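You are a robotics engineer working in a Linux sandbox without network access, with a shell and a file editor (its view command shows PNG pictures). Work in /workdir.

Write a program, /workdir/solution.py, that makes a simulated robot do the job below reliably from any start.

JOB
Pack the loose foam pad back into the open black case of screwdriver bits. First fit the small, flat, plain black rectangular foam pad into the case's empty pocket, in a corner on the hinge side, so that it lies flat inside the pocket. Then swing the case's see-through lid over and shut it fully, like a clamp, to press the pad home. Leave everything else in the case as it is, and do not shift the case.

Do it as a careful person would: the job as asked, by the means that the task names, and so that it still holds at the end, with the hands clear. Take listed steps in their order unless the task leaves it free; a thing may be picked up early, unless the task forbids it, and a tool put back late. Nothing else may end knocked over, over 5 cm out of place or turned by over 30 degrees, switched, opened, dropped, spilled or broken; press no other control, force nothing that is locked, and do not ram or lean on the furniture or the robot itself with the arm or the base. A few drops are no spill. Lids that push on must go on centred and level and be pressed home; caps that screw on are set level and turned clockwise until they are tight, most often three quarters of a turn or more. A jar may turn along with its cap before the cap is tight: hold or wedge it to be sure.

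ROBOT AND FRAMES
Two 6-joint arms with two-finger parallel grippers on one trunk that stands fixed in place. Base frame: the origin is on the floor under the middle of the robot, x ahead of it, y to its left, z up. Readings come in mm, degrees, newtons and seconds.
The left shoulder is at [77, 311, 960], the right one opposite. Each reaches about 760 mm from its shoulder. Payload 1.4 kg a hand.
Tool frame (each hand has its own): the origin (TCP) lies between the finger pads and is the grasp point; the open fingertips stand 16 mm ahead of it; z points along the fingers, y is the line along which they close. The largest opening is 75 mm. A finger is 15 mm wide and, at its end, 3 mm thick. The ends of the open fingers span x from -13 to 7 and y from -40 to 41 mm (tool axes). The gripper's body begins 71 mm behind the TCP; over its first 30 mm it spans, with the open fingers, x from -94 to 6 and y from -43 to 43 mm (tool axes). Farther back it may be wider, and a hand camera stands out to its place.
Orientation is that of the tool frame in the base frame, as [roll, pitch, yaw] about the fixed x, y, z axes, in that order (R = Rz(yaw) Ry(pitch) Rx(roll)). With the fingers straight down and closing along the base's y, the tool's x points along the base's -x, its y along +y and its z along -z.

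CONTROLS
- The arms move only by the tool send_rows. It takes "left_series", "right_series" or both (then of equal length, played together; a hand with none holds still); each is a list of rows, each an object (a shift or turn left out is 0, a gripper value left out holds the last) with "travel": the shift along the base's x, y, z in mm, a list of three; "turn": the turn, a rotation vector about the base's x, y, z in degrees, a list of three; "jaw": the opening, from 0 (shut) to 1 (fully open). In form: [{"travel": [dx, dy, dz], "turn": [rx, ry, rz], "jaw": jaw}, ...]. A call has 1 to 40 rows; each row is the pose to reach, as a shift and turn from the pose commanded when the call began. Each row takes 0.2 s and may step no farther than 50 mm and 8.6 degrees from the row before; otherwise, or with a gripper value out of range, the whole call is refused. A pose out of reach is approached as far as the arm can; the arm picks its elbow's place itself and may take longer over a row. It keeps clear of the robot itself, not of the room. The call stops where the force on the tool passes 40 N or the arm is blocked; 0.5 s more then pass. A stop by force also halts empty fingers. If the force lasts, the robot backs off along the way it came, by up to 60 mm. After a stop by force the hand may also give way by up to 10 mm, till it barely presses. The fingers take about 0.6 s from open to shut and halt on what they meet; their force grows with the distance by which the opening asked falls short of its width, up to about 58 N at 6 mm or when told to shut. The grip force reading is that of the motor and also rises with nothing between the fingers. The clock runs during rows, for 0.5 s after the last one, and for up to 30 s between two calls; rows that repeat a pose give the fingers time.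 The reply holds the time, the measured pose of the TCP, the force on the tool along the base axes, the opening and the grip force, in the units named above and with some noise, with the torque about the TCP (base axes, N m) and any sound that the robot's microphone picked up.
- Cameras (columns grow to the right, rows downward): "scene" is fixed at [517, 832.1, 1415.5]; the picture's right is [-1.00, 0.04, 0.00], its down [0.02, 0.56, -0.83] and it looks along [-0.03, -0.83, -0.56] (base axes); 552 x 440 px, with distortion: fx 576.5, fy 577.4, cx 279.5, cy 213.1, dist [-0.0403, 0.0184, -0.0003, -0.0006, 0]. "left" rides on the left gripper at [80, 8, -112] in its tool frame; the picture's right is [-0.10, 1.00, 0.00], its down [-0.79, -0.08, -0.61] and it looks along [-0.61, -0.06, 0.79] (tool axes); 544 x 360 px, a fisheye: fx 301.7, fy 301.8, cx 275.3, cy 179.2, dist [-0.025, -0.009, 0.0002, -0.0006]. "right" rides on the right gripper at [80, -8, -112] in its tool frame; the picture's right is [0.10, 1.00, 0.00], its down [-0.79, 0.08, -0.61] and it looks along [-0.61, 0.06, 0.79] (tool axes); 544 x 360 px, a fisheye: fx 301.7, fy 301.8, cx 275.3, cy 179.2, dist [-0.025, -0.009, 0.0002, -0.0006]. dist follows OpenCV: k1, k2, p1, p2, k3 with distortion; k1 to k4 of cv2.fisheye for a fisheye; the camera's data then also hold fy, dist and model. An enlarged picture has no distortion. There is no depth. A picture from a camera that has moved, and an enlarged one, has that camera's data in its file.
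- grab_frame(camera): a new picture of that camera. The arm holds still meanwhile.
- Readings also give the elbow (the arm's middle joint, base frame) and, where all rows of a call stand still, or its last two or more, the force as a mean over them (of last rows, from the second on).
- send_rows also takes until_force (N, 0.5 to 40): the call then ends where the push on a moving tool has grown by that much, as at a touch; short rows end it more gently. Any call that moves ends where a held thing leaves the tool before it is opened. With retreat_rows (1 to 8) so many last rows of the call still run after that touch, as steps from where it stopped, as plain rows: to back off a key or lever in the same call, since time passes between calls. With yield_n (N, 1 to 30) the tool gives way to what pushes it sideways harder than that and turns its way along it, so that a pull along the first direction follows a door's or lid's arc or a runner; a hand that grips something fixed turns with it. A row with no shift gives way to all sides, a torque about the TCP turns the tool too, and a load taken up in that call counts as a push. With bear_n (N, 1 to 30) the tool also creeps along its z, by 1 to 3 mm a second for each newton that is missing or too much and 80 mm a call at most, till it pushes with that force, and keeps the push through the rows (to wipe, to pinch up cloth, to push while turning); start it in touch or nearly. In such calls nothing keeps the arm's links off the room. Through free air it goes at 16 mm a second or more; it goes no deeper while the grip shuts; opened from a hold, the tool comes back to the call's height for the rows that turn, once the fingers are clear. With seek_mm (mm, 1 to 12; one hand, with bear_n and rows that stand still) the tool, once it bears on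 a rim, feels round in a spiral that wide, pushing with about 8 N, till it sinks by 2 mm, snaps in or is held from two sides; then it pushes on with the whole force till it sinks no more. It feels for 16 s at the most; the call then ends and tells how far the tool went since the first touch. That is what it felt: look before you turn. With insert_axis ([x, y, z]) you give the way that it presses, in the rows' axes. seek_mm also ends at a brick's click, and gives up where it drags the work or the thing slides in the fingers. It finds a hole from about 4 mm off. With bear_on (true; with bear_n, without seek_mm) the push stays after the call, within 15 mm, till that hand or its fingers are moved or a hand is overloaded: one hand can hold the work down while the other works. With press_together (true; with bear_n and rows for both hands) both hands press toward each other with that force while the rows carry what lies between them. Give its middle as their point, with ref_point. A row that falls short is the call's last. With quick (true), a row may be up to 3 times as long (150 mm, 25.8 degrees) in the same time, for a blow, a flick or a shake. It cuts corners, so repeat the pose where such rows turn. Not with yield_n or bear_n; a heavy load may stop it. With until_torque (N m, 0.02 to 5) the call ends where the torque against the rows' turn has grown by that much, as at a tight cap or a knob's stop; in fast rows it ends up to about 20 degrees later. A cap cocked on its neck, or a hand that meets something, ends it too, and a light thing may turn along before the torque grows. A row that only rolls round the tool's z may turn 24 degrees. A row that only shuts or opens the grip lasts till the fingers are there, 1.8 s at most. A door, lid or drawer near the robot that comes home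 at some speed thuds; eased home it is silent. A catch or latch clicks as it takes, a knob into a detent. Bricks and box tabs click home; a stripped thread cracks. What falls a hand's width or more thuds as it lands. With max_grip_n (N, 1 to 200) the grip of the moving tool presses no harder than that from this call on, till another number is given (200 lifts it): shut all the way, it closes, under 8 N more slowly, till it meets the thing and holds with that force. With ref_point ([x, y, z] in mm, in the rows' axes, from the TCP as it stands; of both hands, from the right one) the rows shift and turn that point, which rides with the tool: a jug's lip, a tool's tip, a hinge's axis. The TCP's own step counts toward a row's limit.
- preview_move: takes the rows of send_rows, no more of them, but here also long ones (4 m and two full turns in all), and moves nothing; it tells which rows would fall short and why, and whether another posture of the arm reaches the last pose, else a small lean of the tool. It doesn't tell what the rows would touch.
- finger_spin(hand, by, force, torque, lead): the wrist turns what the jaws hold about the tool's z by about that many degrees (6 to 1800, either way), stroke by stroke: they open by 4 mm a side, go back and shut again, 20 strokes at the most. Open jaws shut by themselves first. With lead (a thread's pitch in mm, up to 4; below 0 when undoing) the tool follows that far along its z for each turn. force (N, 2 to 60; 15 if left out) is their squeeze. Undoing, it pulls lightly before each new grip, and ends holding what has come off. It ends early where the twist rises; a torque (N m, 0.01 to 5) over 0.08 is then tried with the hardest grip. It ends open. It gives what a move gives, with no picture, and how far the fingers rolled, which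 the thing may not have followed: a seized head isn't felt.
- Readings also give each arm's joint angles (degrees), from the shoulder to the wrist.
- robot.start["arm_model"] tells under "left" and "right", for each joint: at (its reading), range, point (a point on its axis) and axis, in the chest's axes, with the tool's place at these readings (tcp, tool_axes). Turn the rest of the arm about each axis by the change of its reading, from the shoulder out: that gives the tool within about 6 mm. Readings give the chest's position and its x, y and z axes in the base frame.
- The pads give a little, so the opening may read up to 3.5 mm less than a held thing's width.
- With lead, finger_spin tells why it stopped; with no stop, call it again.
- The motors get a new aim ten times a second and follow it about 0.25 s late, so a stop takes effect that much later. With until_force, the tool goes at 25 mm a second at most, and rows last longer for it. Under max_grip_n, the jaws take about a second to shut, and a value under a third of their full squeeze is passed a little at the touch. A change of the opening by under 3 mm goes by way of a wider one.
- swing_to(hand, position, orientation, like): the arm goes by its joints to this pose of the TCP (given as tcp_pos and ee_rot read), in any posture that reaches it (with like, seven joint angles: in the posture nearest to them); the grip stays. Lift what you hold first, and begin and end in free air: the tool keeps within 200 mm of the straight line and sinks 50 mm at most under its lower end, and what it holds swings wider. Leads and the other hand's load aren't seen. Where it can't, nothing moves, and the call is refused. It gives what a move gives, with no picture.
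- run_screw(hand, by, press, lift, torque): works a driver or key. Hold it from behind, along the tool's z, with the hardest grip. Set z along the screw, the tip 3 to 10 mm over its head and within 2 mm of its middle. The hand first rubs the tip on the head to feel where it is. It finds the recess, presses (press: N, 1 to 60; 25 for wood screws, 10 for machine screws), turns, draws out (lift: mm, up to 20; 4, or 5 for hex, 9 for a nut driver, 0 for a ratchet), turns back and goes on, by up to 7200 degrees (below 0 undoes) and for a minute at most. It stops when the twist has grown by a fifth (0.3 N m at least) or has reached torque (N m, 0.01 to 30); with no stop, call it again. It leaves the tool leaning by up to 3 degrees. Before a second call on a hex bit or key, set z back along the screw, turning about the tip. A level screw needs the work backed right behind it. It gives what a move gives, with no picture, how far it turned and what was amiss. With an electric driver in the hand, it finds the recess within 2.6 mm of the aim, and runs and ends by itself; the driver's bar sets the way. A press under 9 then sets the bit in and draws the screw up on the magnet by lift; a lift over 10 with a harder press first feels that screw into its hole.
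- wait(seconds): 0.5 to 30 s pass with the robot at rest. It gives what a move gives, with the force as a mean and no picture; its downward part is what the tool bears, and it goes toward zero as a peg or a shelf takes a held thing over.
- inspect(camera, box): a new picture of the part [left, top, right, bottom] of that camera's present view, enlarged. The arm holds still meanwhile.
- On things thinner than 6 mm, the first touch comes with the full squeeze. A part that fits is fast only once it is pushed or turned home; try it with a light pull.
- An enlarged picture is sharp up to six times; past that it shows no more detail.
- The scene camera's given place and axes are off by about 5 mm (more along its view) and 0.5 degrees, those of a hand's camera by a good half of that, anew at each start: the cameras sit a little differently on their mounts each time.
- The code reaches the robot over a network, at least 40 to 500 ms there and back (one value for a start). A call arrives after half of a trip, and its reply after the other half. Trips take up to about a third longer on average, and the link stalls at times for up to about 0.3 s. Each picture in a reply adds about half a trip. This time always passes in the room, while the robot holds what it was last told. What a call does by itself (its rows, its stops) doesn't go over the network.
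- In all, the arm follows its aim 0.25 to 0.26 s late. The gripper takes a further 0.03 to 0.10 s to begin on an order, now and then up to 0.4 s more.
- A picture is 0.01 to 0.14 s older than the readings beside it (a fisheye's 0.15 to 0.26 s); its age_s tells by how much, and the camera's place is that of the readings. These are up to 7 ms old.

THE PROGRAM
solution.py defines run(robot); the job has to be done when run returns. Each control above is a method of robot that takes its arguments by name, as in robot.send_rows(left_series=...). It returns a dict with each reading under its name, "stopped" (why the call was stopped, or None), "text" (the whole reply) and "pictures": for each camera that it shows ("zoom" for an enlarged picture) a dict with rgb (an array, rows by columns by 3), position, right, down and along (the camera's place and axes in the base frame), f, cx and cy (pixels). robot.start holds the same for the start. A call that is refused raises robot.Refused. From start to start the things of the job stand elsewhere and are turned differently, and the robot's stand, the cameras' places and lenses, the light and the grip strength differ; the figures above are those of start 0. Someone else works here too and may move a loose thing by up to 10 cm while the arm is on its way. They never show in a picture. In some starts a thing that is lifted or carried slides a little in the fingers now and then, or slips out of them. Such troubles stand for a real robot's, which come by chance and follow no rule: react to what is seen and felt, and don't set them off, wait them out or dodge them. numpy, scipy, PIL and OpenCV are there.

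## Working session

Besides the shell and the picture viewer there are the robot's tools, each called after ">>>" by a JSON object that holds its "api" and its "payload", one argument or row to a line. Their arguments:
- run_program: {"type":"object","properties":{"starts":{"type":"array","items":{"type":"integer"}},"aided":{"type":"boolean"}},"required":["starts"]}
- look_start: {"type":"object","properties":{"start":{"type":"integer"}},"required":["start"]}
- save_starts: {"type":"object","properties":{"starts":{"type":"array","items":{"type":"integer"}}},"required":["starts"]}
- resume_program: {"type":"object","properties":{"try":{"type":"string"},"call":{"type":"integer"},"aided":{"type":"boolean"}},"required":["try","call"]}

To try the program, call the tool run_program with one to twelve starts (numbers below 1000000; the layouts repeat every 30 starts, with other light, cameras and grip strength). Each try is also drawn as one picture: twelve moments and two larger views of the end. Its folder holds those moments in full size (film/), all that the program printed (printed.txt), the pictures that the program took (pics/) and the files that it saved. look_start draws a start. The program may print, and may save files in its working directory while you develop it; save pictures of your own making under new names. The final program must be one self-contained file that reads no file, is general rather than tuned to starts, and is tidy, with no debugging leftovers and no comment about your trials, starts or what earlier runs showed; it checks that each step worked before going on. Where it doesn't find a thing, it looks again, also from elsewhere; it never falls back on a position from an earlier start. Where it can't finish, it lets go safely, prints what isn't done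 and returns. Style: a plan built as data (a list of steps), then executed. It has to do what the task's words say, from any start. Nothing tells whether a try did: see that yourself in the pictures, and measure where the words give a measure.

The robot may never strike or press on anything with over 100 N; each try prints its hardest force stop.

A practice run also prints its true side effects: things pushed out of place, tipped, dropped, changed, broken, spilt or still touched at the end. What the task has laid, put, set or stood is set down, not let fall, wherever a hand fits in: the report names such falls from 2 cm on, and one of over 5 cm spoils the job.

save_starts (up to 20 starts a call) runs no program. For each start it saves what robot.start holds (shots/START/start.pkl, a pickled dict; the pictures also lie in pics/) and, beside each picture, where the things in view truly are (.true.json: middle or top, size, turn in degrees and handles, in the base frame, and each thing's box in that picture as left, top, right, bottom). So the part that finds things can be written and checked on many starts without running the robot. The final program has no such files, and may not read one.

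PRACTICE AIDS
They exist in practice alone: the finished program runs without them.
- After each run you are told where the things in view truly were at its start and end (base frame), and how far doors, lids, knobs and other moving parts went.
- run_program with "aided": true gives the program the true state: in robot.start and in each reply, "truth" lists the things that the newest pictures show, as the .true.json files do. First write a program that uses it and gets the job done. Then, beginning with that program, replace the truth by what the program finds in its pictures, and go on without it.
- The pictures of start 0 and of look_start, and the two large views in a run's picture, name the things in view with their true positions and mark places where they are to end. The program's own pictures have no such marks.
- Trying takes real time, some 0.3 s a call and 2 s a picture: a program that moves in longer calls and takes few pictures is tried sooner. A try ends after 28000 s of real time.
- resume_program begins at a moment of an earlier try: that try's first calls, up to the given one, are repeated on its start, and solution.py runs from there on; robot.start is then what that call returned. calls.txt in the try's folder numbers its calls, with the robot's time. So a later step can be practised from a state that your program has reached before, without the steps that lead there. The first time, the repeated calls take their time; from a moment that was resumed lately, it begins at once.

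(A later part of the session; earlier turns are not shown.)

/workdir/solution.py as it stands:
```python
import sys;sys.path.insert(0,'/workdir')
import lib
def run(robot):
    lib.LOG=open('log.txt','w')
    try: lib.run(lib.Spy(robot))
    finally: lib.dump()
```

```bash
cd /workdir; cat src/j_job.py
```

```text
# ---------------------------------------------------------------- what is known

class Job:
    """The arms, and where the things were last seen."""

    def __init__(self, robot):
        self.robot = robot
        self.arms = [Arm(robot, side) for side in ("right", "left")]
        self.arm = None                 # the arm that is out of its rest
        self.case = self.pad = None     # the pad's pose is where it last lay
        self.held = None                # the pad in the tool's frame, while it is gripped
        self.lean, self.least_lean, self.direct = 0, 0, False

    def room(self, arm):
        """The clearance of the hand, and of what it holds, as a function of its pose."""
        body = hand_points(arm.gap)
        if arm is self.arm and self.held is not None:
            body = np.vstack([body, self.held(pad_corners())])
        return lambda pose: np.inf if self.case is None else clearance(pose, body, self.case)

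    def go(self, target, stride=35.0):
        travel(self.arm, target, self.room(self.arm), stride)

    def rise(self, height):
        self.arm.move(self.arm.pose.shifted(height * UP), stride=10)

    def use(self, arm):
        """Puts this arm to work and sends the other to its rest."""
        for other in self.arms:
            if other is not arm and np.linalg.norm(other.pose.pos - other.rest.pos) > 30:
                other.skew = np.eye(3)
                travel(other, other.rest, self.room(other))
        self.arm = arm

    def sights(self):
        """Ever new looks over the table: the scene camera's, then those of each hand."""
        yield Sight(self.robot, "scene")
        self.use(None)
        yield Sight(self.robot, "scene")
        for arm in self.arms:
            self.use(arm)
            for place, lean in LOOKOUTS:
                self.go(Pose(np.multiply(place, [1, arm.outward, 1]), pointing(0, lean)))
                yield HandSight(arm)

    def search(self, spot, name):
        for sight in self.sights():
            pose = spot(sight)
            if pose is not None:
                return pose
        raise Unfinished(f"no camera shows the {name}")

    def carrying(self, x, y, z):
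        """The tool's pose that brings the held pad's underside to this place of the case."""
        return pad_at(self.case, x, y, z) @ self.held.inverse()

    def tips_at(self, x, y, z):
        """The tool's pose that brings the fingertips to this place of the case."""
        return fingertips_at(self.case, [x, y, z], self.lean)

    def pad_in_case(self, tool):
        """The held pad's underside in the case's frame, for this pose of the tool."""
        return self.case.inverse() @ tool @ self.held @ Pose(-PAD_HALF[2] * UP)

    @property
    def tip_height(self):
        return (self.case.inverse() @ self.arm.pose)(TIP_CORNER)[2]

    @property
    def overhang(self):
        """How far the held pad reaches below the fingertips."""
        return self.held.inverse()(TIP_CORNER)[2] + PAD_HALF[2]

    @property
    def gripping(self):
        return self.held is not None and abs(self.arm.gap - 2 * PAD_HALF[1]) < 4


def look_at_pad(job, pad):
    """The pad within a hand's width of this pose: seen as the hand will grip it, else more steeply."""
    for lean in (job.lean, job.lean / 2):
        view = grip_pose(pad, lean, *PAD_VIEW)
        if clearance(view, hand_points(APPROACH_GAP), job.case) > 10:
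            job.go(view)
            measure_mount(job.arm)
            seen = spot_pad(HandSight(job.arm), around(pad, 130), job.case)
            if FORCE_SECOND and lean == job.lean: seen = None  # dev
            if seen is not None:
                return job.arm.level(seen)
    raise Unfinished("the hand camera does not show the pad")


def track_pad(sight, pad):
    """The pad near where it is expected, against the bare table."""
    view = sight.enlarge(pad(pad_corners()), 8)
    pad, share = fit_pose([view], pad_outline, pad, [4, 4, 4, 3, 3, 3], [6, 4, 3, 2, 1.5, 1, 0.6, 0.5])
    note("track pad", [view], pad_outline, pad, share)
    require(share > 0.7, "the pad is not where it should be")
    return pad


def measure_grip(job):
    """Measures how the pad sits in the fingers; gives the picture with the pad masked out."""
    require(job.gripping, "the fingers do not hold the pad")
    sight = HandSight(job.arm)
    pad = track_pad(sight, sight.tool @ job.held)
    job.held = sight.tool.inverse() @ pad
    sight.covers.append(pad(pad_corners()))
    error = grip_pose(Pose(), job.lean) @ job.held
    trace("grip along %.1f height %.1f cant %.1f gap %.1f force %.1f" % (error.pos[0], job.overhang, error.slant, job.arm.gap, job.arm.read("finger_force")))
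    require(abs(error.pos[0]) < 6 and error.slant < 6, "the pad sits askew in the fingers")
    return sight


def measure_case(job, sight):
    """Finds the case in a hand camera's picture, near where it is thought to be."""
    case = match_case(sight, job.case, 26)
    require(case is not None, "the hand camera does not show the case")
    job.case = job.arm.level(case, job.case.heading)
    trace("case", job.case.pos, "skew", turn_vector(job.arm.skew))


def track_case(job):
    """Measures the case anew from over the pocket, and how far a held pad has slid down."""
    for reach in (4, 7, 11):
        sight = HandSight(job.arm)
        shown = job.case(grid(CASE_X, [-25, CASE_Y[1]], [0, RIM_Z]))
        if job.held is not None:
            require(job.gripping, "the pad has slipped out")
            shown = np.vstack([shown, (sight.tool @ job.held)(pad_corners())])
        views = [sight.wide, sight.enlarge(shown, 3)]
        if job.held is not None:
            if job.pad_in_case(sight.tool).pos[2] > POCKET_MOUTH[2]:
                job.held = job.held @ Pose(pad_slide(views[1], sight.tool @ job.held) * UP)
            for view in views:
                view.hide((sight.tool @ job.held)(pad_corners()), 1.5)
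        case, share = fit_pose(views, case_details, job.case, [reach - 1] * 3 + [2, 2, 2],
                               [*np.geomspace(reach, 0.7, 6), 0.7], CASE_MIDDLE)
        note("track case", views, case_details, case, share)
        if share > 0.65:
            job.case = job.arm.level(case, job.case.heading)
            compare(job)
            return
    raise Unfinished("the hand camera has lost the case")


def pad_slide(view, pad):
    """How far the held pad has moved up or down, by its far edge against the lid."""
    edges = pad_outline(pad.inverse()(view.camera.pos))
    edges = edges[(edges[:, 0] > 0) & (np.abs(edges[:, 1]) < 11)]
    slide = edge_offset(view, edges, pad, 5) / edges[:, 8].mean()
    trace("slide %.2f" % slide)
    return slide if abs(slide) > 0.8 else 0.0


def lid_gap(job):
    """How far the lid's front edge stands over the rim, or NaN if the lid is not down."""
    view = HandSight(job.arm).enlarge(job.case(grid(CASE_X[:1], CASE_Y, [0, RIM_Z])), 15)
    case, share = fit_pose([view], case_front, job.case, [12, 12, 4, 2, 2, 4], [14, 10, 6, 4, 2, 1],
                           (CASE_X[0], HINGE[1], 0))
    note("front", [view], case_front, case, share)
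    require(share > 0.6, "the hand camera does not show the case's front")
    edge = line_edge([CASE_X[0], HINGE[1] - 38, RIM_Z], [CASE_X[0], HINGE[1] + 38, RIM_Z], UP, 0.7, 0.3)
    ray = unit(case(edge[:, :3]).mean(0) - view.camera.pos)
    gap = edge_offset(view, edge, case, 7) / np.hypot(*ray[:2])
    note("lid gap %.1f" % gap, [view], lambda eye: edge, case, share)
    job.case = job.arm.level(case, job.case.heading)
    return gap


def lay_down(job, place):
    """Sets the held pad down on the table."""
    job.go(grip_pose(place, job.lean, up=15), stride=12)
    job.arm.move(grip_pose(place, job.lean, up=job.overhang - TIP_HEIGHT - 1), stride=4)
    job.pad = place


def let_go(job):
    """Frees the hand without dropping anything, and lifts it clear."""
    if job.gripping:
        lay_down(job, job.pad)
        job.arm.set_gap(APPROACH_GAP)
    elif job.held is not None:
        job.arm.set_gap(RELEASE_GAP)
    job.held = None
    if job.arm is not None and job.arm.pose.pos[2] < TABLE_Z + 70:
        job.rise(TABLE_Z + 80 - job.arm.pose.pos[2])


# ---------------------------------------------------------------- steps

def check_cameras(job):
    for arm in job.arms:
        measure_mount(arm)


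def find_case(job):
    if job.arm is not None:
        withdraw(job)
    job.case = on_table(job.search(lambda sight: spot_case(sight, WORK_AREA), "case"), 0)


def find_pad(job):
    job.pad = on_table(job.search(lambda sight: spot_pad(sight, WORK_AREA, job.case), "pad"), PAD_HALF[2])


def reach_for_pad(job):
    """Takes the hand that suits best to the pad, and follows if the pad has been moved."""
    for _ in range(4):
        arm, job.lean, pad, job.direct = choose_grip(job.arms, job.pad, job.case, job.least_lean)
        trace("grip", arm.side, job.lean, job.direct)
        job.use(arm)
        arm.set_gap(APPROACH_GAP)
        seen = look_at_pad(job, pad)
        job.pad = seen if seen.rot[:, 0] @ pad.rot[:, 0] > 0 else seen @ Pose(rot=turn(z=180))
        change = pad.offset_to(job.pad)
        if np.linalg.norm(change[:2]) < 30 and abs(change[5]) < 12:
            return
    raise Unfinished("the pad keeps moving")


def check_room(job):
    choose_grip(job.arms, job.pad, job.case, job.least_lean)


def grip_pad(job):
    """Grips the pad by its upper half, so that the lower half can enter the pocket."""
    arm, higher = job.arm, 0.0

    def aim():
        return grip_pose(job.pad, job.lean, up=higher)

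    def miss(tool):
        return np.abs(tool.offset_to(aim()) / [2.5, 2, 0.8, 1.5, 1.5, 2]).max()

    arm.move(aim().shifted(18 * UP), stride=12)
    measure_mount(arm)
    for tolerance in (1.3, 1.8, 2.3):
        arm.set_gap(APPROACH_GAP)
        for _ in range(4):
            job.pad = arm.level(track_pad(HandSight(arm), job.pad))
            if miss(arm.pose) < 1.2:
                break
            arm.settle(aim(), miss)
        job.case.pos[2] = job.pad.pos[2] - PAD_HALF[2]
        job.held = arm.pose.inverse() @ job.pad
        arm.set_gap(0)
        measure_grip(job)
        if abs(job.overhang - TIP_HEIGHT) < tolerance:
            return
        higher = np.clip(higher + 0.7 * (TIP_HEIGHT - job.overhang), -2, 2.5)
    raise Unfinished("the fingers do not take the pad at the right height")


def bring_pad(job):
    """Carries the pad low over the table to beside the case, and measures both from there."""
    require(job.gripping, "the pad has slipped out")
    job.rise(max(0, CARRY_HEIGHT - job.pad_in_case(job.arm.pose).pos[2]))
    require(job.gripping, "the pad has slipped out")
    if job.direct:
        job.go(job.carrying(*BESIDE_CASE), stride=12)
        measure_case(job, measure_grip(job))
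        if not can_insert(job.arm, job.lean, job.case, ELBOW_LEAST):
            job.least_lean = min(job.lean + 1, INSERT_LEANS[-1])
        elif 2.4 < job.overhang < 8.5:
            return
    lay_down(job, pad_at(job.case, *RELAY_PLACE))
    raise Unfinished("the pad needs another grip")


def lower_pad(job):
    """Lines the pad up over the pocket and lowers it till the fingertips are just over the rim."""
    arm = job.arm

    def height(tool):
        return job.pad_in_case(tool).pos[2] - POCKET_MOUTH[2]

    def miss(tool):
        pad = job.pad_in_case(tool)
        landing = pad.pos + height(tool) * job.case.rot.T @ arm.sinking()[0]
        return max(np.abs(landing - POCKET_MOUTH).max() / 0.8,
                   abs(height(tool) - LINE_UP_HEIGHT) / 2.5, abs(pad.heading) / 1.2)

    for place in ((-3, 62, CARRY_HEIGHT), (0, 0, CARRY_HEIGHT)):
        require(arm.move(job.carrying(*place), stride=8), "the hand was stopped on its way")
        track_case(job)
    for _ in range(4):
        for _ in range(6):
            arm.settle(job.carrying(*POCKET_MOUTH).shifted(-LINE_UP_HEIGHT * arm.sinking()[0]), miss)
            track_case(job)
            trace("miss %.2f" % miss(arm.pose))
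            if miss(arm.pose) < 1.3:
                break
        for _ in range(2):
            arm.sink(height(arm.pose) + job.overhang - 0.5)
            track_case(job)
            trace("overhang %.1f sunk %.1f" % (job.overhang, -height(arm.pose)))
            if height(arm.pose) < -1.8:
                return
        arm.sink(-LINE_UP_HEIGHT - 2)
    raise Unfinished("the pad does not enter the pocket")


def release_pad(job):
    job.arm.set_gap(RELEASE_GAP)
    job.held = None
    job.arm.sink(-12)


def feel_height(job, spot):
    """How far down the shut fingertips get at this spot of the pocket."""
    arm = job.arm
    arm.move(job.tips_at(*spot, CARRY_HEIGHT), job.tips_at(*spot, SEATED_Z + 4), stride=4)
    arm.sink(job.tip_height - (SEATED_Z - 5.5))
    track_case(job)
    height = job.tip_height
    trace("seat tips at", (job.case.inverse() @ arm.pose)(TIP_CORNER))
    arm.sink(-6)
    arm.move(job.tips_at(*spot, CARRY_HEIGHT), stride=6)
    return height


def seat_pad(job):
    """Touches the pad at two spots, again if it stands high: its top must be down at both."""
    job.arm.move(job.tips_at(-3, 0, HOVER_HEIGHT), stride=8)
    track_case(job)
    job.arm.set_gap(0)
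    for _ in range(2):
        heights = np.array([feel_height(job, spot) for spot in FEEL_SPOTS]) - SEATED_Z
        if heights.max() < 3:
            break
    job.arm.move(job.tips_at(-3, 0, HOVER_HEIGHT), stride=8)
    require(np.abs(heights).max() < 3, "the pad does not lie flat in the pocket")


def swing_lid(job):
    """Draws the lid over its hinge and lets it down on the near finger."""
    arm, lean = choose_lid_hand(job.arms, job.case)
    trace("lid", arm.side, lean)
    job.use(arm)
    job.go(lid_entry(job.case, lean)[0].shifted(job.case.rot @ LID_VIEW))
    arm.set_gap(MAX_GAP)
    measure_mount(arm)
    measure_case(job, HandSight(arm))
    lean = choose_lid_hand([arm], job.case)[1]
    trace("lid", arm.side, lean)
    sweep, gaps = lid_sweep(job.case, lean)
    require(arm.move(*lid_entry(job.case, lean), stride=10), "the hand was stopped at the lid")
    peek(job, "behind")
    arm.clicked = False
    require(arm.move(sweep[0], stride=4) and arm.follow(sweep, gaps), "the lid does not swing")
    peek(job, "swept")
    arm.move(sweep[-1].shifted(job.case.rot @ [-50, 0, 0]), stride=3)
    job.rise(30)


def shut_lid(job):
    """Unless the latch has clicked, presses the lid's front edge home, harder each time."""
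    arm, job.lean = job.arm, PRESS_LEAN
    forces = list(PRESS_FORCES)
    if FORCE_PRESS.pop(): arm.clicked = False  # dev
    while not arm.clicked:
        job.go(job.tips_at(*PRESS_SPOT, SHUT_Z + 40), stride=12)
        arm.set_gap(0)
        gap = lid_gap(job)
        require(not np.isnan(gap), "the lid has not come down")
        if gap < SHUT_GAP and len(forces) < len(PRESS_FORCES):
            return
        require(forces, "the lid does not shut fully")
        arm.move(job.tips_at(*PRESS_SPOT, SHUT_Z + 3 + max(gap, 0)), stride=8)
        arm.press(forces.pop(0))
        peek(job, "pressed")


def withdraw(job):
    let_go(job)
    job.use(None)


# ---------------------------------------------------------------- remedies for a fallen pad

def approach_case(job):
    """Brings a hand to beside the case, measures the case from there and shuts the fingers."""
    arm, job.lean = choose_raking_hand(job.arms, job.case)
    job.use(arm)
    job.go(job.tips_at(*BESIDE_CASE[:2], HOVER_HEIGHT))
    arm.set_gap(APPROACH_GAP)
    measure_mount(arm)
    measure_case(job, HandSight(arm))
    arm.set_gap(0)


def rake(job, x, y, height):
    """Draws the shut fingertips at this height from this spot away from the case."""
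    arm = job.arm
    job.go(job.tips_at(x, y, HOVER_HEIGHT), stride=12)
    arm.move(job.tips_at(x, y, height + 12), stride=8)
    track_case(job)
    down = job.tips_at(x, y, height)
    arm.settle(down, lambda tool: abs(tool.pos[2] - down.pos[2]), tries=3)
    trace("rake from", (job.case.inverse() @ arm.pose)(TIP_CORNER))
    arm.move(job.tips_at(x, RAKE_END, height), stride=4)
    peek(job, "raked")
    compare(job)
    arm.move(job.tips_at(x, RAKE_END - 5, HOVER_HEIGHT), stride=8)


def drag_pad_clear(job):
    """Pushes a pad that lies too near the case away; with no gap to reach into, drags its top."""
    x, y, _ = job.case.inverse()(job.pad.pos)
    approach_case(job)
    starts = [start for start in np.arange(y - 30, y + 5)
              if job.room(job.arm)(job.tips_at(x, start, DRAG_Z)) > 2]
    if starts and y < RAKE_END + 15:
        rake(job, x, starts[0], DRAG_Z)


def clear_wall(job):
    """Looks at the pocket's outer wall, and tips a pad that leans on it over onto the table."""
    approach_case(job)
    if shows_leaning_pad(HandSight(job.arm).wide, job.case):
        rake(job, -3, 0, RAKE_Z)


# ---------------------------------------------------------------- plan

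Step = namedtuple("Step", "aim action resume_at remedy", defaults=[None])

PLAN = [
    Step("check the hand cameras", check_cameras, "check the hand cameras"),
    Step("find the case", find_case, "find the case"),
    Step("find the pad", find_pad, "feel that the pad lies flat", remedy=clear_wall),
    Step("find room to grip the pad", check_room, "feel that the pad lies flat", remedy=drag_pad_clear),
    Step("reach for the pad", reach_for_pad, "find the case"),
    Step("grip the pad", grip_pad, "find the case"),
    Step("bring the pad to the case", bring_pad, "find the case"),
    Step("lower the pad into the pocket", lower_pad, "bring the pad to the case"),
    Step("let go of the pad", release_pad, "let go of the pad"),
    Step("feel that the pad lies flat", seat_pad, "find the case"),
    Step("look at the case afresh", find_case, "look at the case afresh"),
    Step("swing the lid over", swing_lid, "look at the case afresh"),
    Step("shut the lid fully", shut_lid, "look at the case afresh"),
    Step("take the hands away", withdraw, "take the hands away"),
]


def attempt(job, aim, action):
    trace("==", aim, action.__name__)
    try:
        action(job)
    except (Unfinished, job.robot.Refused) as trouble:
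        print(f"{aim}: {trouble}")
        return False
    return True


def run(robot):
    """Works through the plan; a failed step gets its remedy, and work resumes where it says."""
    job = Job(robot)
    aims = [step.aim for step in PLAN]
    index = setbacks = 0
    while index < len(PLAN) and setbacks <= MAX_SETBACKS:
        step = PLAN[index]
        if attempt(job, step.aim, step.action):
            index += 1
        else:
            setbacks += 1
            mended = step.remedy is None or attempt(job, step.aim, step.remedy)
            index = aims.index(step.resume_at if mended else "find the case")
    if index < len(PLAN):
        attempt(job, aims[-1], withdraw)
        print("Not done:", "; ".join(aims[index:-1] or aims[-1:]))
```

```bash
cd /workdir; ls runs/037* | head; ls runs | tail -5; f=$(ls -d runs/037*/*33* 2>/dev/null); echo $f; cat summ.py; cat lib.py; cat dropsol.py; cat drops.json
```

```text
runs/037_start33:
calls.txt
film
film.png
log.txt
n000_0.jpg
n001_0.jpg
n002_0.jpg
n003_0.jpg
n004_0.jpg
036_start68
037_start33
037_start39
037_start57
037_start63

import sys,glob,re
pat=sys.argv[2] if len(sys.argv)>2 else r'!!|^\w|grip |sunk|seat|lid gap|>> lid|case \[|lid (right|left)|resync'
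for d in sorted(glob.glob('runs/%03d_*'%int(sys.argv[1])),key=lambda d:int(d.split('start')[1])):
    out=[]
    for l in open(d+'/log.txt'):
        if re.search(pat,l) and '==' not in l:
            l=re.sub(r'\s+',' ',l.replace('array','')).strip();l=re.sub(r'(lid gap \S+) pos.*',r'\1',l);l=re.sub(r'\] tip.*|\) tip.*','',l)
            l=re.sub(r"!! send_rows None \['heard: click'\].*",'click',l).replace('; the commanded pose is now the measured one','')
            out.append(l[:230])
    print('#',d.split('_')[1],' | '.join(out))
import glob,pickle,json,os,sys
exec(''.join(open(f).read() for f in sorted(glob.glob('/workdir/src/*.py'))))
from mont import *
np.set_printoptions(precision=2,suppress=True,linewidth=200)
def draw(view,items,g=.6,reach=1.):
    a=br(view.rgb,g);a[view.clear==0]=a[view.clear==0]*np.array([1,.85,.85])
    for outline,pose in items:
        P,A,F,S=find_edges(view,outline(pose.inverse()(view.camera.pos)),pose,reach)
        for u,f,s in zip(view.pixels(P),F,S):
            cv2.circle(a,tuple(int(x) for x in u*16),16,(0,0,255) if np.isnan(f) else (0,255,0) if abs(f)<2*s+.15 else (0,200,255),-1,cv2.LINE_AA,4)
    return a
def tool_of(r,h): return Pose(r[h+'_tcp_pos'],turn(*r[h+'_ee_rot']))
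NOTES=[]
import builtins
LOG=None
def print(*a):
    if LOG is None: builtins.print(*a);return
    t=' '.join(map(str,a));LOG.write(t+'\n');LOG.flush()
    if t[:1]!=' ': builtins.print(t)
def note(tag,views,outline,pose,share):
    print(' ',tag,'pos',pose.pos,'rot',turn_vector(turn(z=-pose.heading)@pose.rot)[:2],'hd %.1f share %.2f'%(pose.heading,share))
    NOTES.append((tag,[(v.data,v.camera.pos,v.camera.rot,v.clear.copy()) for v in views],pose.pos,pose.rot,share))
    for k,v in enumerate(views):
        a=draw(v,[(outline,pose)]);cv2.putText(a,'%d %s %.2f'%(len(NOTES)-1,tag,share),(4,16),0,.55,(255,0,255),2)
        cv2.imwrite('n%03d_%d.jpg'%(len(NOTES)-1,k),a,[cv2.IMWRITE_JPEG_QUALITY,92])
def dump():
    pickle.dump(NOTES,open('notes.pkl','wb'))
def load(run):
    out=[]
    for tag,vs,p,R,sh in pickle.load(open(glob.glob(f'/workdir/runs/{run:03d}_*')[0]+'/notes.pkl','rb')):
        V=[]
        for d,cp,cr,cl in vs:
            v=View(d);v.camera=Pose(cp,cr);v.clear=cl;V.append(v)
        out.append((tag,V,Pose(p,R),sh))
    return out
def truth(rep,name):
    for t in rep.get('truth',[]):
        if t['name']==name: return t
def trace(*a): print('   ',*a)

def POCKET(robot): return np.array(truth(robot.start,'bit case pocket')['top'])
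def compare(job):
    if 'truth' not in job.robot.start: return
    r=job.robot.wait(seconds=.5) if False else job.robot.last
    tp=truth(r,'foam pad')
    if job.held is not None and job.gripping:
        rel=job.pad_in_case(job.arm.pose)
        print('  >> rel',rel.pos,turn_vector(rel.rot),'true',tp and (np.array(tp['centre'])-POCKET(job.robot)-[0,0,1.5],tp['yaw'],tp['tilt']))
    else: print('  >> true pad',tp and (np.array(tp['centre'])-POCKET(job.robot)-[0,0,1.5],tp['yaw'],tp['tilt']))
def peek(job,tag):
    if 'truth' not in job.robot.start: return
    s=HandSight(job.arm);r=job.robot.last
    note(tag,[s.wide],case_details,job.case,0)
    l=truth(job.robot.last,'bit case lid')
    print('  >> lid',tag,l and (l['now'],l['pivot']),'tip',(job.case.inverse()@job.arm.pose)(TIP_CORNER),job.arm.read('contact_force'),job.arm.reply['stopped'])
class Spy:
    def __init__(s,robot): s._r=robot;s.start=robot.start;s.Refused=robot.Refused;s.last=robot.start
    def __getattr__(s,n):
        f=getattr(s._r,n)
        def g(**k):
            r=s.last=f(**k)
            odd=[x for x in r['text'].split('\n') if any(w in x.lower() for w in('sound','heard','click','thud','reach','left the','slip','pressed')) and len(x)<200]
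            if r.get('stopped') or odd: print('  !!',n,r.get('stopped'),[x for x in odd if 'stopped' not in x],'t',r['t'],[(r[h+'_tcp_pos'],r[h+'_finger_gap']) for h in('left','right') if h+'_series' in k],truth(r,'foam pad'))
            return r
        return g
from PIL import Image
def pic(p):
    d=json.load(open(p+'.json'));d['rgb']=np.array(Image.open(p+'.png').convert('RGB'));return d
def loadn(run,start):
    out=[]
    for tag,vs,p,R,sh in pickle.load(open(f'/workdir/runs/{run:03d}_start{start}/notes.pkl','rb')):
        V=[]
        for d,cp,cr,cl in vs:
            v=View(d);v.camera=Pose(cp,cr);v.clear=cl;V.append(v)
        out.append((tag,V,Pose(p,R),sh))
    return out
def wide_of(run,start,v):
    """fisheye picture that goes with an enlarged view"""
    best=min(glob.glob(f'/workdir/runs/{run:03d}_start{start}/pics/*_[lr]*[0-9a-z]t.json'),key=lambda f:np.linalg.norm(np.array(json.load(open(f))['position'])-v.data['position']))
    w=View(pic(best[:-5]));w.camera=v.camera@View(v.data).camera.inverse()@w.camera
    return w
FORCE_PRESS=[0]*99

FORCE_SECOND=False
import sys;sys.path.insert(0,'/workdir')
import lib,os,json
import numpy as np
class Stop(Exception): pass
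def take():
    for i,v in enumerate(json.load(open('/workdir/drops.json'))):
        try: os.close(os.open(f'/workdir/locks/{i}',os.O_CREAT|os.O_EXCL));return v
        except FileExistsError: pass
def run(robot):
    lib.LOG=open('log.txt','w');spec=take();lib.print('drop at',spec)
    orig=lib.lower_pad;done=[]
    def dropping(job):
        if done: return orig(job)
        done.append(1);arm=job.arm
        for place in ((-3,62,34),(spec[0],spec[1],34)):
            arm.move(job.carrying(*place),stride=8);lib.track_case(job)
        arm.set_gap(40);arm.set_gap(0)
        s=lib.HandSight(arm);lib.note('dropped',[s.wide],lib.case_details,job.case,0)
        s=lib.Sight(job.robot,'scene');t=lib.truth(job.robot.last,'foam pad')
        lib.print('dropped',t and (np.array(t['centre'])-lib.POCKET(job.robot)+[0,0,3],t['yaw'],t['tilt']))
        if spec[2]: raise Stop
        raise lib.Unfinished('dropped on purpose')
    lib.PLAN[:]=[s._replace(action=dropping) if s.action is orig else s for s in lib.PLAN]
    try: lib.run(lib.Spy(robot))
    except Stop: pass
    finally: lib.dump()
[[-2,30,0],[-2,39,0],[-2,25,0],[-5,4,0],[-2,21,0],[-2,9,0]]
```

```bash
cd /workdir; head -50 runs/037_start33/log.txt | cut -c1-220; cat runs/037_start33/printed.txt | head -40 | cut -c1-250
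```

```text
    == check the hand cameras check_cameras
  fingers pos [ 298.03 -149.16 1008.52] rot [179.8  -0. ] hd -179.8 share 0.86
  fingers pos [ 284.82  428.04 1014.43] rot [179.38   0.  ] hd -179.9 share 0.96
    == find the case find_case
  spot case pos [499.64 -99.45 717.28] rot [-0.86 -0.06] hd 0.3 share 0.85
    label 1.0 15.627685
    == find the pad find_pad
  spot pad pos [491.85 138.04 727.62] rot [-0.02  0.18] hd 19.6 share 1.00
    == find room to grip the pad check_room
    == reach for the pad reach_for_pad
    grip right 38 True
    travel left 0.0 0.0 3
    lead off [-0.01  0.02 -0.02  0.    0.   -0.01] bias [0. 0. 0. 0. 0. 0.] drag [0.18 0.75 0.25 0.32 0.32 0.25]
    travel right 0.0 0.0 12
  fingers pos [451.68 122.17 794.12] rot [170.27   0.08] hd -160.5 share 0.57
  spot pad pos [436.53  62.07 726.28] rot [ 0.42 -1.58] hd 113.2 share 0.57
reach for the pad: the right arm finds no clear way to [457. 126. 797.]
    == find the case find_case
    travel right 0.0 0.0 18
  spot case pos [499.65 -99.22 717.46] rot [-0.85 -0.08] hd 0.3 share 0.85
    label 1.0 15.849948
    == find the pad find_pad
  spot pad pos [447.74  57.4  730.42] rot [-0.33  0.03] hd 24.0 share 0.74
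    == find room to grip the pad check_room
    == reach for the pad reach_for_pad
    grip right 20 True
    lead off [ 0.16 -0.02  0.03 -0.1  -0.03  0.06] bias [ 0.04  0.06 -0.15  0.09  0.01 -0.01] drag [0.18 0.79 0.34 0.33 0.32 0.25]
    travel right 0.0 0.0 16
  fingers pos [411.26  41.65 796.17] rot [-177.34    0.02] hd -155.8 share 0.78
  spot pad pos [439.12  54.42 723.21] rot [1.06 1.04] hd 22.5 share 1.00
    == grip the pad grip_pad
  fingers pos [439.47  52.72 758.61] rot [-177.13    0.06] hd -157.5 share 0.90
    lead off [ 0.03  0.02 -0.13  0.2  -0.05 -0.05] bias [ 0.01  0.02 -0.13 -0.05  0.    0.01] drag [0.16 0.76 0.33 0.25 0.37 0.27]
  track pad pos [441.46  53.1  724.94] rot [ 0.11 -0.17] hd 22.2 share 1.00
    settle [ 0.96 -1.21  0.19 -0.06 -0.04 -0.12]
  track pad pos [441.65  52.92 724.39] rot [-0.05  0.09] hd 22.2 share 1.00
    lead off [ 0.04  0.1  -0.27  0.48 -0.03 -0.02] bias [-0.02  0.01 -0.12 -0.05  0.01  0.  ] drag [0.18 0.76 0.33 0.24 0.36 0.26]
  track pad pos [442.71  56.39 727.88] rot [-0.15 -0.4 ] hd 22.3 share 1.00
    grip along 1.4 height 4.5 cant 0.0 gap 30.3 force 12.0
    == bring the pad to the case bring_pad
    travel right 0.0 0.0 9
  track pad pos [450.3  -29.93 758.48] rot [-0.21  0.15] hd 0.5 share 1.00
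    grip along 1.4 height 4.4 cant 0.0 gap 30.3 force 11.5
  spot case pos [489.52 -93.84 719.01] rot [-0.11  2.2 ] hd -3.3 share 0.76
    case [495.6  -90.96 720.68] skew [-0.56 -3.54  3.6 ]
    == lower the pad into the pocket lower_pad
    slide -0.18
  track case pos [497.31 -92.87 718.36] rot [-0.38 -1.83] hd 1.8 share 0.80
  >> rel [-2.38 64.44 36.78] [ 0.54  1.97 -1.38] true (array([-2. , 64. , 34.5]), 88.0, 2)
    slide -0.17
reach for the pad: the right arm finds no clear way to [457. 126. 797.]
```

```bash
cd /workdir; echo '[[0,0,0],[-2,39,0],[-2,25,0],[-5,4,0],[-2,21,0],[-2,60,0]]' > drops.json; rm -f locks/*; cp dropsol.py solution.py
```

```text
(no output)
```

>>> {"api": "run_program", "payload": {
  "starts": [39,33,57,41,50,44],
  "aided": true
}}

```text
start 39: the program ran to its end; ended at 182 s after 129 calls; force stops 0; side effects: none; picture: runs/038_start39/film.png
truly, at the start (base frame, mm): foam pad middle [468.0, 124.0, 724.0], turned -86.0 degrees; bit case pocket top [542.0, -90.0, 723.0], turned -90.0 degrees; bit case lid middle [607.0, -150.0, 778.0], turned to 123.8 degrees (shut 0.0, open 180.0); small opening pick middle [490.0, -89.0, 733.0], turned -90.0 degrees; bit case middle [521.0, -160.0, 731.0], turned -90.0 degrees; bit magnetiser middle [497.0, -90.0, 727.0], turned -90.0 degrees; power adapter middle [625.0, -150.0, 749.0], turned 0.0 degrees
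truly, at the end (base frame, mm): foam pad middle [542.0, -91.0, 727.0], turned -90.0 degrees; bit case pocket top [542.0, -90.0, 723.0], turned -90.0 degrees; bit case lid middle [519.0, -150.0, 753.0], turned to -0.0 degrees (shut 0.0, open 180.0); blue brush middle [370.0, 513.0, 723.0], turned -82.0 degrees; plastic spudger middle [410.0, 510.0, 722.0], turned -94.0 degrees; alcohol pad middle [490.0, 500.0, 734.0], turned -90.0 degrees; flat bit middle [483.0, -221.0, 737.0], turned -90.0 degrees; flat bit middle [483.0, -213.0, 737.0], turned -90.0 degrees; flat bit middle [495.0, -221.0, 737.0], turned -90.0 degrees; square bit middle [483.0, -205.0, 737.0], turned -90.0 degrees; flat bit middle [495.0, -213.0, 737.0], turned -90.0 degrees; square bit middle [483.0, -197.0, 737.0], turned -90.0 degrees; flat bit middle [507.0, -221.0, 737.0], turned -90.0 degrees; square bit middle [495.0, -205.0, 737.0], turned -90.0 degrees; square bit middle [483.0, -189.0, 737.0], turned -90.0 degrees; flat bit middle [507.0, -213.0, 737.0], turned -90.0 degrees
truly, parts that move: bit case lid turns from 0 (shut) to 180 (open) degrees: 123.8 at the start, -0 to 123.8 on the way, -0 at the end
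drop at [0, 0, 0]
dropped (array([ 0., -1.,  7.]), -90.0, 0)
lower the pad into the pocket: dropped on purpose
bring the pad to the case: the pad has slipped out
find the pad: no camera shows the pad

start 33: the program ran to its end; ended at 383 s after 239 calls; force stops 0; side effects: case foam is still touched; picture: runs/038_start33/film.png
truly, at the start (base frame, mm): foam pad middle [485.0, 139.0, 724.0], turned 109.0 degrees; bit case pocket top [492.0, -90.0, 723.0], turned -90.0 degrees; bit case lid middle [557.0, -150.0, 778.0], turned to 123.8 degrees (shut 0.0, open 180.0); blue brush middle [320.0, 513.0, 723.0], turned -82.0 degrees; plastic spudger middle [360.0, 510.0, 722.0], turned -94.0 degrees; small opening pick middle [440.0, -89.0, 733.0], turned -90.0 degrees; bit magnetiser middle [447.0, -90.0, 727.0], turned -90.0 degrees; alcohol pad middle [440.0, 500.0, 734.0], turned -90.0 degrees; bit case middle [471.0, -160.0, 731.0], turned -90.0 degrees; power adapter middle [575.0, -150.0, 749.0], turned 0.0 degrees; microfibre cloth middle [374.0, 698.0, 721.0]
truly, at the end (base frame, mm): foam pad middle [503.0, -86.0, 746.0], turned 40.0 degrees; bit case pocket top [501.0, -88.0, 723.0], turned -93.0 degrees; bit case lid middle [556.0, -151.0, 784.0], turned to 115.0 degrees (shut 0.0, open 180.0); cross bit middle [489.0, -113.0, 737.0], turned -93.0 degrees; cross bit middle [477.0, -113.0, 737.0], turned -93.0 degrees; cross bit middle [501.0, -114.0, 737.0], turned -93.0 degrees; cross bit middle [464.0, -112.0, 737.0], turned -93.0 degrees; cross bit middle [488.0, -121.0, 737.0], turned -93.0 degrees; cross bit middle [476.0, -121.0, 737.0], turned -93.0 degrees; cross bit middle [513.0, -115.0, 737.0], turned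 -93.0 degrees; cross bit middle [500.0, -122.0, 737.0], turned -93.0 degrees; small opening pick middle [449.0, -84.0, 733.0], turned -93.0 degrees; cross bit middle [464.0, -120.0, 737.0], turned -93.0 degrees; bit magnetiser middle [455.0, -85.0, 727.0], turned -93.0 degrees; cross bit middle [452.0, -111.0, 737.0], turned -93.0 degrees; cross bit middle [488.0, -129.0, 737.0], turned -93.0 degrees
truly, parts that move: bit case lid turns from 0 (shut) to 180 (open) degrees: 123.8 at the start, 115 to 123.9 on the way, 115 at the end
drop at [-5, 4, 0]
dropped (array([-3.,  3., 26.]), 89.0, 2)
lower the pad into the pocket: dropped on purpose
bring the pad to the case: the pad has slipped out
find the pad: no camera shows the pad
feel that the pad lies flat: the pad does not lie flat in the pocket
find the pad: no camera shows the pad
feel that the pad lies flat: the pad does not lie flat in the pocket
find the pad: no camera shows the pad
feel that the pad lies flat: row 1 steps farther than a row can; nothing moved
find the case: row 1 steps farther than a row can; nothing moved
find the case: row 1 steps farther than a row can; nothing moved
find the case: row 1 steps farther than a row can; nothing moved
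find the case: row 1 steps farther than a row can; nothing moved
find the case: row 1 steps farther than a row can; nothing moved
take the hands away: row 1 steps farther than a row can; nothing moved
Not done: find the case; find the pad; find room to grip the pad; reach for the pad; grip the pad; bring the pad to the case; lower the pad into the pocket; let go of the pad; feel that the pad lies flat; look at the case afresh; swing the lid over; shut the lid fully

start 57: the program ran to its end; ended at 275 s after 200 calls; force stops 0; side effects: none; picture: runs/038_start57/film.png
truly, at the start (base frame, mm): foam pad middle [505.0, 161.0, 724.0], turned -118.0 degrees; bit case pocket top [542.0, -40.0, 723.0], turned -90.0 degrees; bit case lid middle [607.0, -100.0, 778.0], turned to 123.8 degrees (shut 0.0, open 180.0); blue brush middle [370.0, 563.0, 723.0], turned -82.0 degrees; plastic spudger middle [410.0, 560.0, 722.0], turned -94.0 degrees; alcohol pad middle [490.0, 550.0, 734.0], turned -90.0 degrees; bit case middle [521.0, -110.0, 731.0], turned -90.0 degrees; small opening pick middle [490.0, -39.0, 733.0], turned -90.0 degrees; bit magnetiser middle [497.0, -40.0, 727.0], turned -90.0 degrees; microfibre cloth middle [424.0, 748.0, 721.0]; power adapter middle [625.0, -100.0, 749.0], turned 0.0 degrees
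truly, at the end (base frame, mm): foam pad middle [541.0, -41.0, 727.0], turned -90.0 degrees; bit case pocket top [542.0, -41.0, 723.0], turned -90.0 degrees; bit case lid middle [519.0, -100.0, 753.0], turned to -0.0 degrees (shut 0.0, open 180.0); blue brush middle [370.0, 563.0, 723.0], turned -82.0 degrees; plastic spudger middle [410.0, 560.0, 722.0], turned -94.0 degrees; alcohol pad middle [490.0, 550.0, 734.0], turned -90.0 degrees; flat bit middle [483.0, -171.0, 737.0], turned -90.0 degrees; flat bit middle [483.0, -163.0, 737.0], turned -90.0 degrees; flat bit middle [495.0, -171.0, 737.0], turned -90.0 degrees; square bit middle [483.0, -155.0, 737.0], turned -90.0 degrees; flat bit middle [495.0, -163.0, 737.0], turned -90.0 degrees; flat bit middle [507.0, -171.0, 737.0], turned -90.0 degrees; square bit middle [483.0, -147.0, 737.0], turned -90.0 degrees; square bit middle [495.0, -155.0, 737.0], turned -90.0 degrees; flat bit middle [507.0, -163.0, 737.0], turned -90.0 degrees; flat bit middle [520.0, -171.0, 737.0], turned -90.0 degrees
truly, parts that move: bit case lid turns from 0 (shut) to 180 (open) degrees: 123.8 at the start, -0 to 123.8 on the way, -0 at the end
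drop at [-2, 39, 0]
dropped (array([ 0., 41.,  4.]), -90.0, 0)
lower the pad into the pocket: dropped on purpose
bring the pad to the case: the pad has slipped out
find room to grip the pad: neither hand can grip the pad where it lies
feel that the pad lies flat: the pad does not lie flat in the pocket

start 41: the program ran to its end; ended at 292 s after 175 calls; force stops 0; side effects: none; picture: runs/038_start41/film.png
truly, at the start (base frame, mm): foam pad middle [459.0, 183.0, 724.0], turned -20.0 degrees; bit case pocket top [542.0, -40.0, 723.0], turned -90.0 degrees; bit case lid middle [607.0, -100.0, 778.0], turned to 123.8 degrees (shut 0.0, open 180.0); blue brush middle [370.0, 563.0, 723.0], turned -82.0 degrees; plastic spudger middle [410.0, 560.0, 722.0], turned -94.0 degrees; alcohol pad middle [490.0, 550.0, 734.0], turned -90.0 degrees; bit case middle [521.0, -110.0, 731.0], turned -90.0 degrees; small opening pick middle [490.0, -39.0, 733.0], turned -90.0 degrees; bit magnetiser middle [497.0, -40.0, 727.0], turned -90.0 degrees; power adapter middle [625.0, -100.0, 749.0], turned 0.0 degrees; microfibre cloth middle [424.0, 748.0, 721.0]
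truly, at the end (base frame, mm): foam pad middle [541.0, -47.0, 737.0], turned 90.0 degrees; bit case pocket top [542.0, -40.0, 723.0], turned -90.0 degrees; bit case lid middle [519.0, -100.0, 753.0], turned to -0.0 degrees (shut 0.0, open 180.0); blue brush middle [370.0, 563.0, 723.0], turned -82.0 degrees; plastic spudger middle [410.0, 560.0, 722.0], turned -94.0 degrees; alcohol pad middle [490.0, 550.0, 734.0], turned -90.0 degrees; flat bit middle [483.0, -171.0, 737.0], turned -90.0 degrees; flat bit middle [483.0, -163.0, 737.0], turned -90.0 degrees; flat bit middle [495.0, -171.0, 737.0], turned -90.0 degrees; square bit middle [483.0, -155.0, 737.0], turned -90.0 degrees; flat bit middle [495.0, -163.0, 737.0], turned -90.0 degrees; flat bit middle [507.0, -171.0, 737.0], turned -90.0 degrees; square bit middle [483.0, -147.0, 737.0], turned -90.0 degrees; square bit middle [495.0, -155.0, 737.0], turned -90.0 degrees; flat bit middle [507.0, -163.0, 737.0], turned -90.0 degrees; flat bit middle [520.0, -171.0, 737.0], turned -90.0 degrees
truly, parts that move: bit case lid turns from 0 (shut) to 180 (open) degrees: 123.8 at the start, -0 to 123.8 on the way, -0 at the end
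drop at [-2, 60, 0]
dropped (array([-5., 59.,  4.]), -91.0, 0)
lower the pad into the pocket: dropped on purpose
bring the pad to the case: the pad has slipped out
lower the pad into the pocket: the hand was stopped on its way
bring the pad to the case: the pad has slipped out
find the pad: no camera shows the pad

start 50: the program ran to its end; ended at 582 s after 359 calls; force stops 0; side effects: none; picture: runs/038_start50/film.png
truly, at the start (base frame, mm): foam pad middle [544.0, 147.0, 724.0], turned -46.0 degrees; bit case pocket top [542.0, -90.0, 723.0], turned -90.0 degrees; bit case lid middle [607.0, -150.0, 778.0], turned to 123.8 degrees (shut 0.0, open 180.0); bit case middle [521.0, -160.0, 731.0], turned -90.0 degrees; blue brush middle [370.0, 513.0, 723.0], turned -82.0 degrees; small opening pick middle [490.0, -89.0, 733.0], turned -90.0 degrees; bit magnetiser middle [497.0, -90.0, 727.0], turned -90.0 degrees; plastic spudger middle [410.0, 510.0, 722.0], turned -94.0 degrees; power adapter middle [625.0, -150.0, 749.0], turned 0.0 degrees; alcohol pad middle [490.0, 500.0, 734.0], turned -90.0 degrees; microfibre cloth middle [424.0, 698.0, 721.0]
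truly, at the end (base frame, mm): foam pad middle [543.0, -90.0, 727.0], turned 90.0 degrees; bit case pocket top [544.0, -90.0, 723.0], turned -90.0 degrees; bit case lid middle [519.0, -150.0, 753.0], turned to -0.0 degrees (shut 0.0, open 180.0); blue brush middle [370.0, 513.0, 723.0], turned -82.0 degrees; plastic spudger middle [410.0, 510.0, 722.0], turned -94.0 degrees; alcohol pad middle [490.0, 500.0, 734.0], turned -90.0 degrees; flat bit middle [484.0, -220.0, 737.0], turned -90.0 degrees; flat bit middle [484.0, -212.0, 737.0], turned -90.0 degrees; flat bit middle [496.0, -221.0, 737.0], turned -90.0 degrees; square bit middle [484.0, -204.0, 737.0], turned -90.0 degrees; flat bit middle [496.0, -212.0, 737.0], turned -90.0 degrees; square bit middle [484.0, -196.0, 737.0], turned -90.0 degrees; flat bit middle [508.0, -221.0, 737.0], turned -90.0 degrees; square bit middle [496.0, -204.0, 737.0], turned -90.0 degrees; square bit middle [484.0, -188.0, 737.0], turned -90.0 degrees; flat bit middle [508.0, -213.0, 737.0], turned -90.0 degrees
truly, parts that move: bit case lid turns from 0 (shut) to 180 (open) degrees: 123.8 at the start, -0 to 123.9 on the way, -0 at the end; near controller right stick turns from -22 (shut) to 22 (open) degrees: -0 at the start, -0 to -0 on the way, -0 at the end; near controller left stick turns from -22 (shut) to 22 (open) degrees: -0 at the start, -0 to -0 on the way, -0 at the end
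drop at [-2, 21, 0]
bring the pad to the case: the pad needs another grip
grip the pad: the pad is not where it should be
dropped (array([-1., 20., 26.]), -91.0, 0)
lower the pad into the pocket: dropped on purpose
bring the pad to the case: the pad has slipped out
find the pad: no camera shows the pad
feel that the pad lies flat: the pad does not lie flat in the pocket
find room to grip the pad: neither hand can grip the pad where it lies
feel that the pad lies flat: the pad does not lie flat in the pocket

start 44: the program ran to its end; ended at 309 s after 189 calls; force stops 0; side effects: none; picture: runs/038_start44/film.png
truly, at the start (base frame, mm): foam pad middle [394.0, 152.0, 724.0], turned 153.0 degrees; bit case pocket top [492.0, -40.0, 723.0], turned -90.0 degrees; bit case lid middle [557.0, -100.0, 778.0], turned to 123.8 degrees (shut 0.0, open 180.0); small opening pick middle [440.0, -39.0, 733.0], turned -90.0 degrees; bit magnetiser middle [447.0, -40.0, 727.0], turned -90.0 degrees; bit case middle [471.0, -110.0, 731.0], turned -90.0 degrees; power adapter middle [575.0, -100.0, 749.0], turned 0.0 degrees
truly, at the end (base frame, mm): foam pad middle [491.0, -39.0, 727.0], turned -89.0 degrees; bit case pocket top [492.0, -39.0, 723.0], turned -90.0 degrees; bit case lid middle [468.0, -99.0, 753.0], turned to -0.0 degrees (shut 0.0, open 180.0); blue brush middle [320.0, 563.0, 723.0], turned -82.0 degrees; plastic spudger middle [360.0, 560.0, 722.0], turned -94.0 degrees; alcohol pad middle [440.0, 550.0, 734.0], turned -90.0 degrees; flat bit middle [433.0, -169.0, 737.0], turned -90.0 degrees; flat bit middle [445.0, -169.0, 737.0], turned -90.0 degrees; flat bit middle [433.0, -161.0, 737.0], turned -90.0 degrees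; flat bit middle [445.0, -161.0, 737.0], turned -90.0 degrees; flat bit middle [457.0, -169.0, 737.0], turned -90.0 degrees; square bit middle [433.0, -153.0, 737.0], turned -90.0 degrees; flat bit middle [457.0, -161.0, 737.0], turned -90.0 degrees; square bit middle [445.0, -153.0, 737.0], turned -90.0 degrees; flat bit middle [470.0, -169.0, 737.0], turned -90.0 degrees; square bit middle [433.0, -145.0, 737.0], turned -90.0 degrees
truly, parts that move: bit case lid turns from 0 (shut) to 180 (open) degrees: 123.8 at the start, -0 to 124 on the way, -0 at the end
drop at [-2, 25, 0]
dropped (array([-3., 56.,  4.]), -89.0, 180)
lower the pad into the pocket: dropped on purpose
bring the pad to the case: the pad has slipped out
find room to grip the pad: neither hand can grip the pad where it lies
feel that the pad lies flat: the pad does not lie flat in the pocket
```

```bash
cd /workdir; grep -n -E '!!|^\w|==|seat|dropped|true pad|leaning|resync' runs/038_start41/log.txt | cut -c1-330 | tail -50; echo; grep -n -E '!!|^\w|==|seat|dropped|true pad|leaning|resync' runs/038_start33/log.txt | cut -c1-330 | tail -70
```

```text
1:drop at [-2, 60, 0]
2:    == check the hand cameras check_cameras
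5:    == find the case find_case
8:    == find the pad find_pad
10:    == find room to grip the pad check_room
11:    == reach for the pad reach_for_pad
18:    == grip the pad grip_pad
33:    == bring the pad to the case bring_pad
39:    == lower the pad into the pocket dropping
48:  dropped pos [548.5  -49.17 715.48] rot [0. 0.] hd -0.1 share 0.00
49:dropped (array([-5., 59.,  4.]), -91.0, 0)
50:lower the pad into the pocket: dropped on purpose
51:    == bring the pad to the case bring_pad
52:bring the pad to the case: the pad has slipped out
53:    == find the case find_case
58:    == find the pad find_pad
60:    == find room to grip the pad check_room
61:    == reach for the pad reach_for_pad
67:    == grip the pad grip_pad
77:    == bring the pad to the case bring_pad
83:    == lower the pad into the pocket dropping
87:  !! send_rows stopped in row 9 (right hand): the held thing left the tool; the commanded pose is now the measured one [] t 128.3 [([540.8, -37.0, 776.6], 20.3)] {'name': 'foam pad', 'centre': [541.0, -46.0, 737.0], 'size': [31.0, 39.0, 9.0], 'yaw': 90.0, 'tilt': 136, 'foot_top_z': [723.0, 751.0]}
88:lower the pad into the pocket: the hand was stopped on its way
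89:    == bring the pad to the case bring_pad
90:bring the pad to the case: the pad has slipped out
91:    == find the case find_case
94:    resync [-0.86 -0.47  2.5  -0.4  -0.4  -0.31]
97:    == find the pad find_pad
119:find the pad: no camera shows the pad
120:    == find the pad clear_wall
128:    leaning 0.8681872
129:    == feel that the pad lies flat seat_pad
131:  >> true pad (array([-1. , -6. , 12.5]), 90.0, 136)
134:  >> true pad (array([-1. , -6. , 12.5]), 90.0, 136)
135:    seat tips at [ 0.09  4.62 16.38]
137:  >> true pad (array([-1. , -7. , 12.5]), 90.0, 136)
138:    seat tips at [-0.21  7.22 13.53]
139:    == look at the case afresh find_case
143:    == swing the lid over swing_lid
155:  !! send_rows None ['heard: click'] t 285.1 [([444.7, -116.4, 781.6], 36.3)] {'name': 'foam pad', 'centre': [541.0, -47.0, 737.0], 'size': [31.0, 39.0, 9.0], 'yaw': 90.0, 'tilt': 136, 'foot_top_z': [723.0, 751.0]}
156:    == shut the lid fully shut_lid
157:    == take the hands away withdraw

1:drop at [-5, 4, 0]
2:    == check the hand cameras check_cameras
5:    == find the case find_case
8:    == find the pad find_pad
10:    == find room to grip the pad check_room
11:    == reach for the pad reach_for_pad
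18:    == grip the pad grip_pad
27:    == bring the pad to the case bring_pad
33:    == lower the pad into the pocket dropping
42:  dropped pos [495.07 -91.76 715.42] rot [0. 0.] hd 0.3 share 0.00
43:dropped (array([-3.,  3., 26.]), 89.0, 2)
44:lower the pad into the pocket: dropped on purpose
45:    == bring the pad to the case bring_pad
46:bring the pad to the case: the pad has slipped out
47:    == find the case find_case
52:    == find the pad find_pad
74:find the pad: no camera shows the pad
75:    == find the pad clear_wall
83:    leaning 0.561762
84:    == feel that the pad lies flat seat_pad
86:  >> true pad (array([-3. ,  3. , 21.5]), 89.0, 2)
89:  >> true pad (array([-1. ,  1. , 20.5]), 73.0, 55)
90:    seat tips at [  1.07 -11.08  23.6 ]
92:  >> true pad (array([-3. ,  4. , 21.5]), 88.0, 2)
93:    seat tips at [-4.55  4.25 32.12]
95:  >> true pad (array([-1. ,  5. , 21.5]), 88.0, 2)
96:    seat tips at [-8.31  0.1  32.05]
98:  >> true pad (array([ 0. ,  5. , 21.5]), 88.0, 2)
99:    seat tips at [-7.52 -1.83 31.69]
100:feel that the pad lies flat: the pad does not lie flat in the pocket
101:    == find the case find_case
105:    == find the pad find_pad
127:find the pad: no camera shows the pad
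128:    == find the pad clear_wall
136:    leaning 0.54058105
137:    == feel that the pad lies flat seat_pad
139:  >> true pad (array([ 0. ,  5. , 21.5]), 88.0, 2)
142:  >> true pad (array([ 2. ,  3. , 21.5]), 56.0, 68)
143:    seat tips at [ -3.21 -13.27  11.63]
145:  >> true pad (array([ 1. , 11. , 21.5]), 45.0, 64)
146:    seat tips at [-5.74 -7.24  4.57]
147:feel that the pad lies flat: the pad does not lie flat in the pocket
148:    == find the case find_case
152:    == find the pad find_pad
174:find the pad: no camera shows the pad
175:    == find the pad clear_wall
183:    leaning 0.56179684
184:    == feel that the pad lies flat seat_pad
186:  >> true pad (array([ 8. ,  3. , 21.5]), 28.0, 88)
189:  >> true pad (array([10. ,  4. , 21.5]), 37.0, 84)
190:    seat tips at [-13.04   2.79  47.81]
191:feel that the pad lies flat: row 1 steps farther than a row can; nothing moved
192:    == find the case find_case
193:find the case: row 1 steps farther than a row can; nothing moved
194:    == find the case find_case
195:find the case: row 1 steps farther than a row can; nothing moved
196:    == find the case find_case
197:find the case: row 1 steps farther than a row can; nothing moved
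198:    == find the case find_case
199:find the case: row 1 steps farther than a row can; nothing moved
200:    == find the case find_case
201:find the case: row 1 steps farther than a row can; nothing moved
202:    == take the hands away withdraw
203:take the hands away: row 1 steps farther than a row can; nothing moved
204:Not done: find the case; find the pad; find room to grip the pad; reach for the pad; grip the pad; bring the pad to the case; lower the pad into the pocket; let go of the pad; feel that the pad lies flat; look at the case afresh; swing the lid over; shut the lid fully
```

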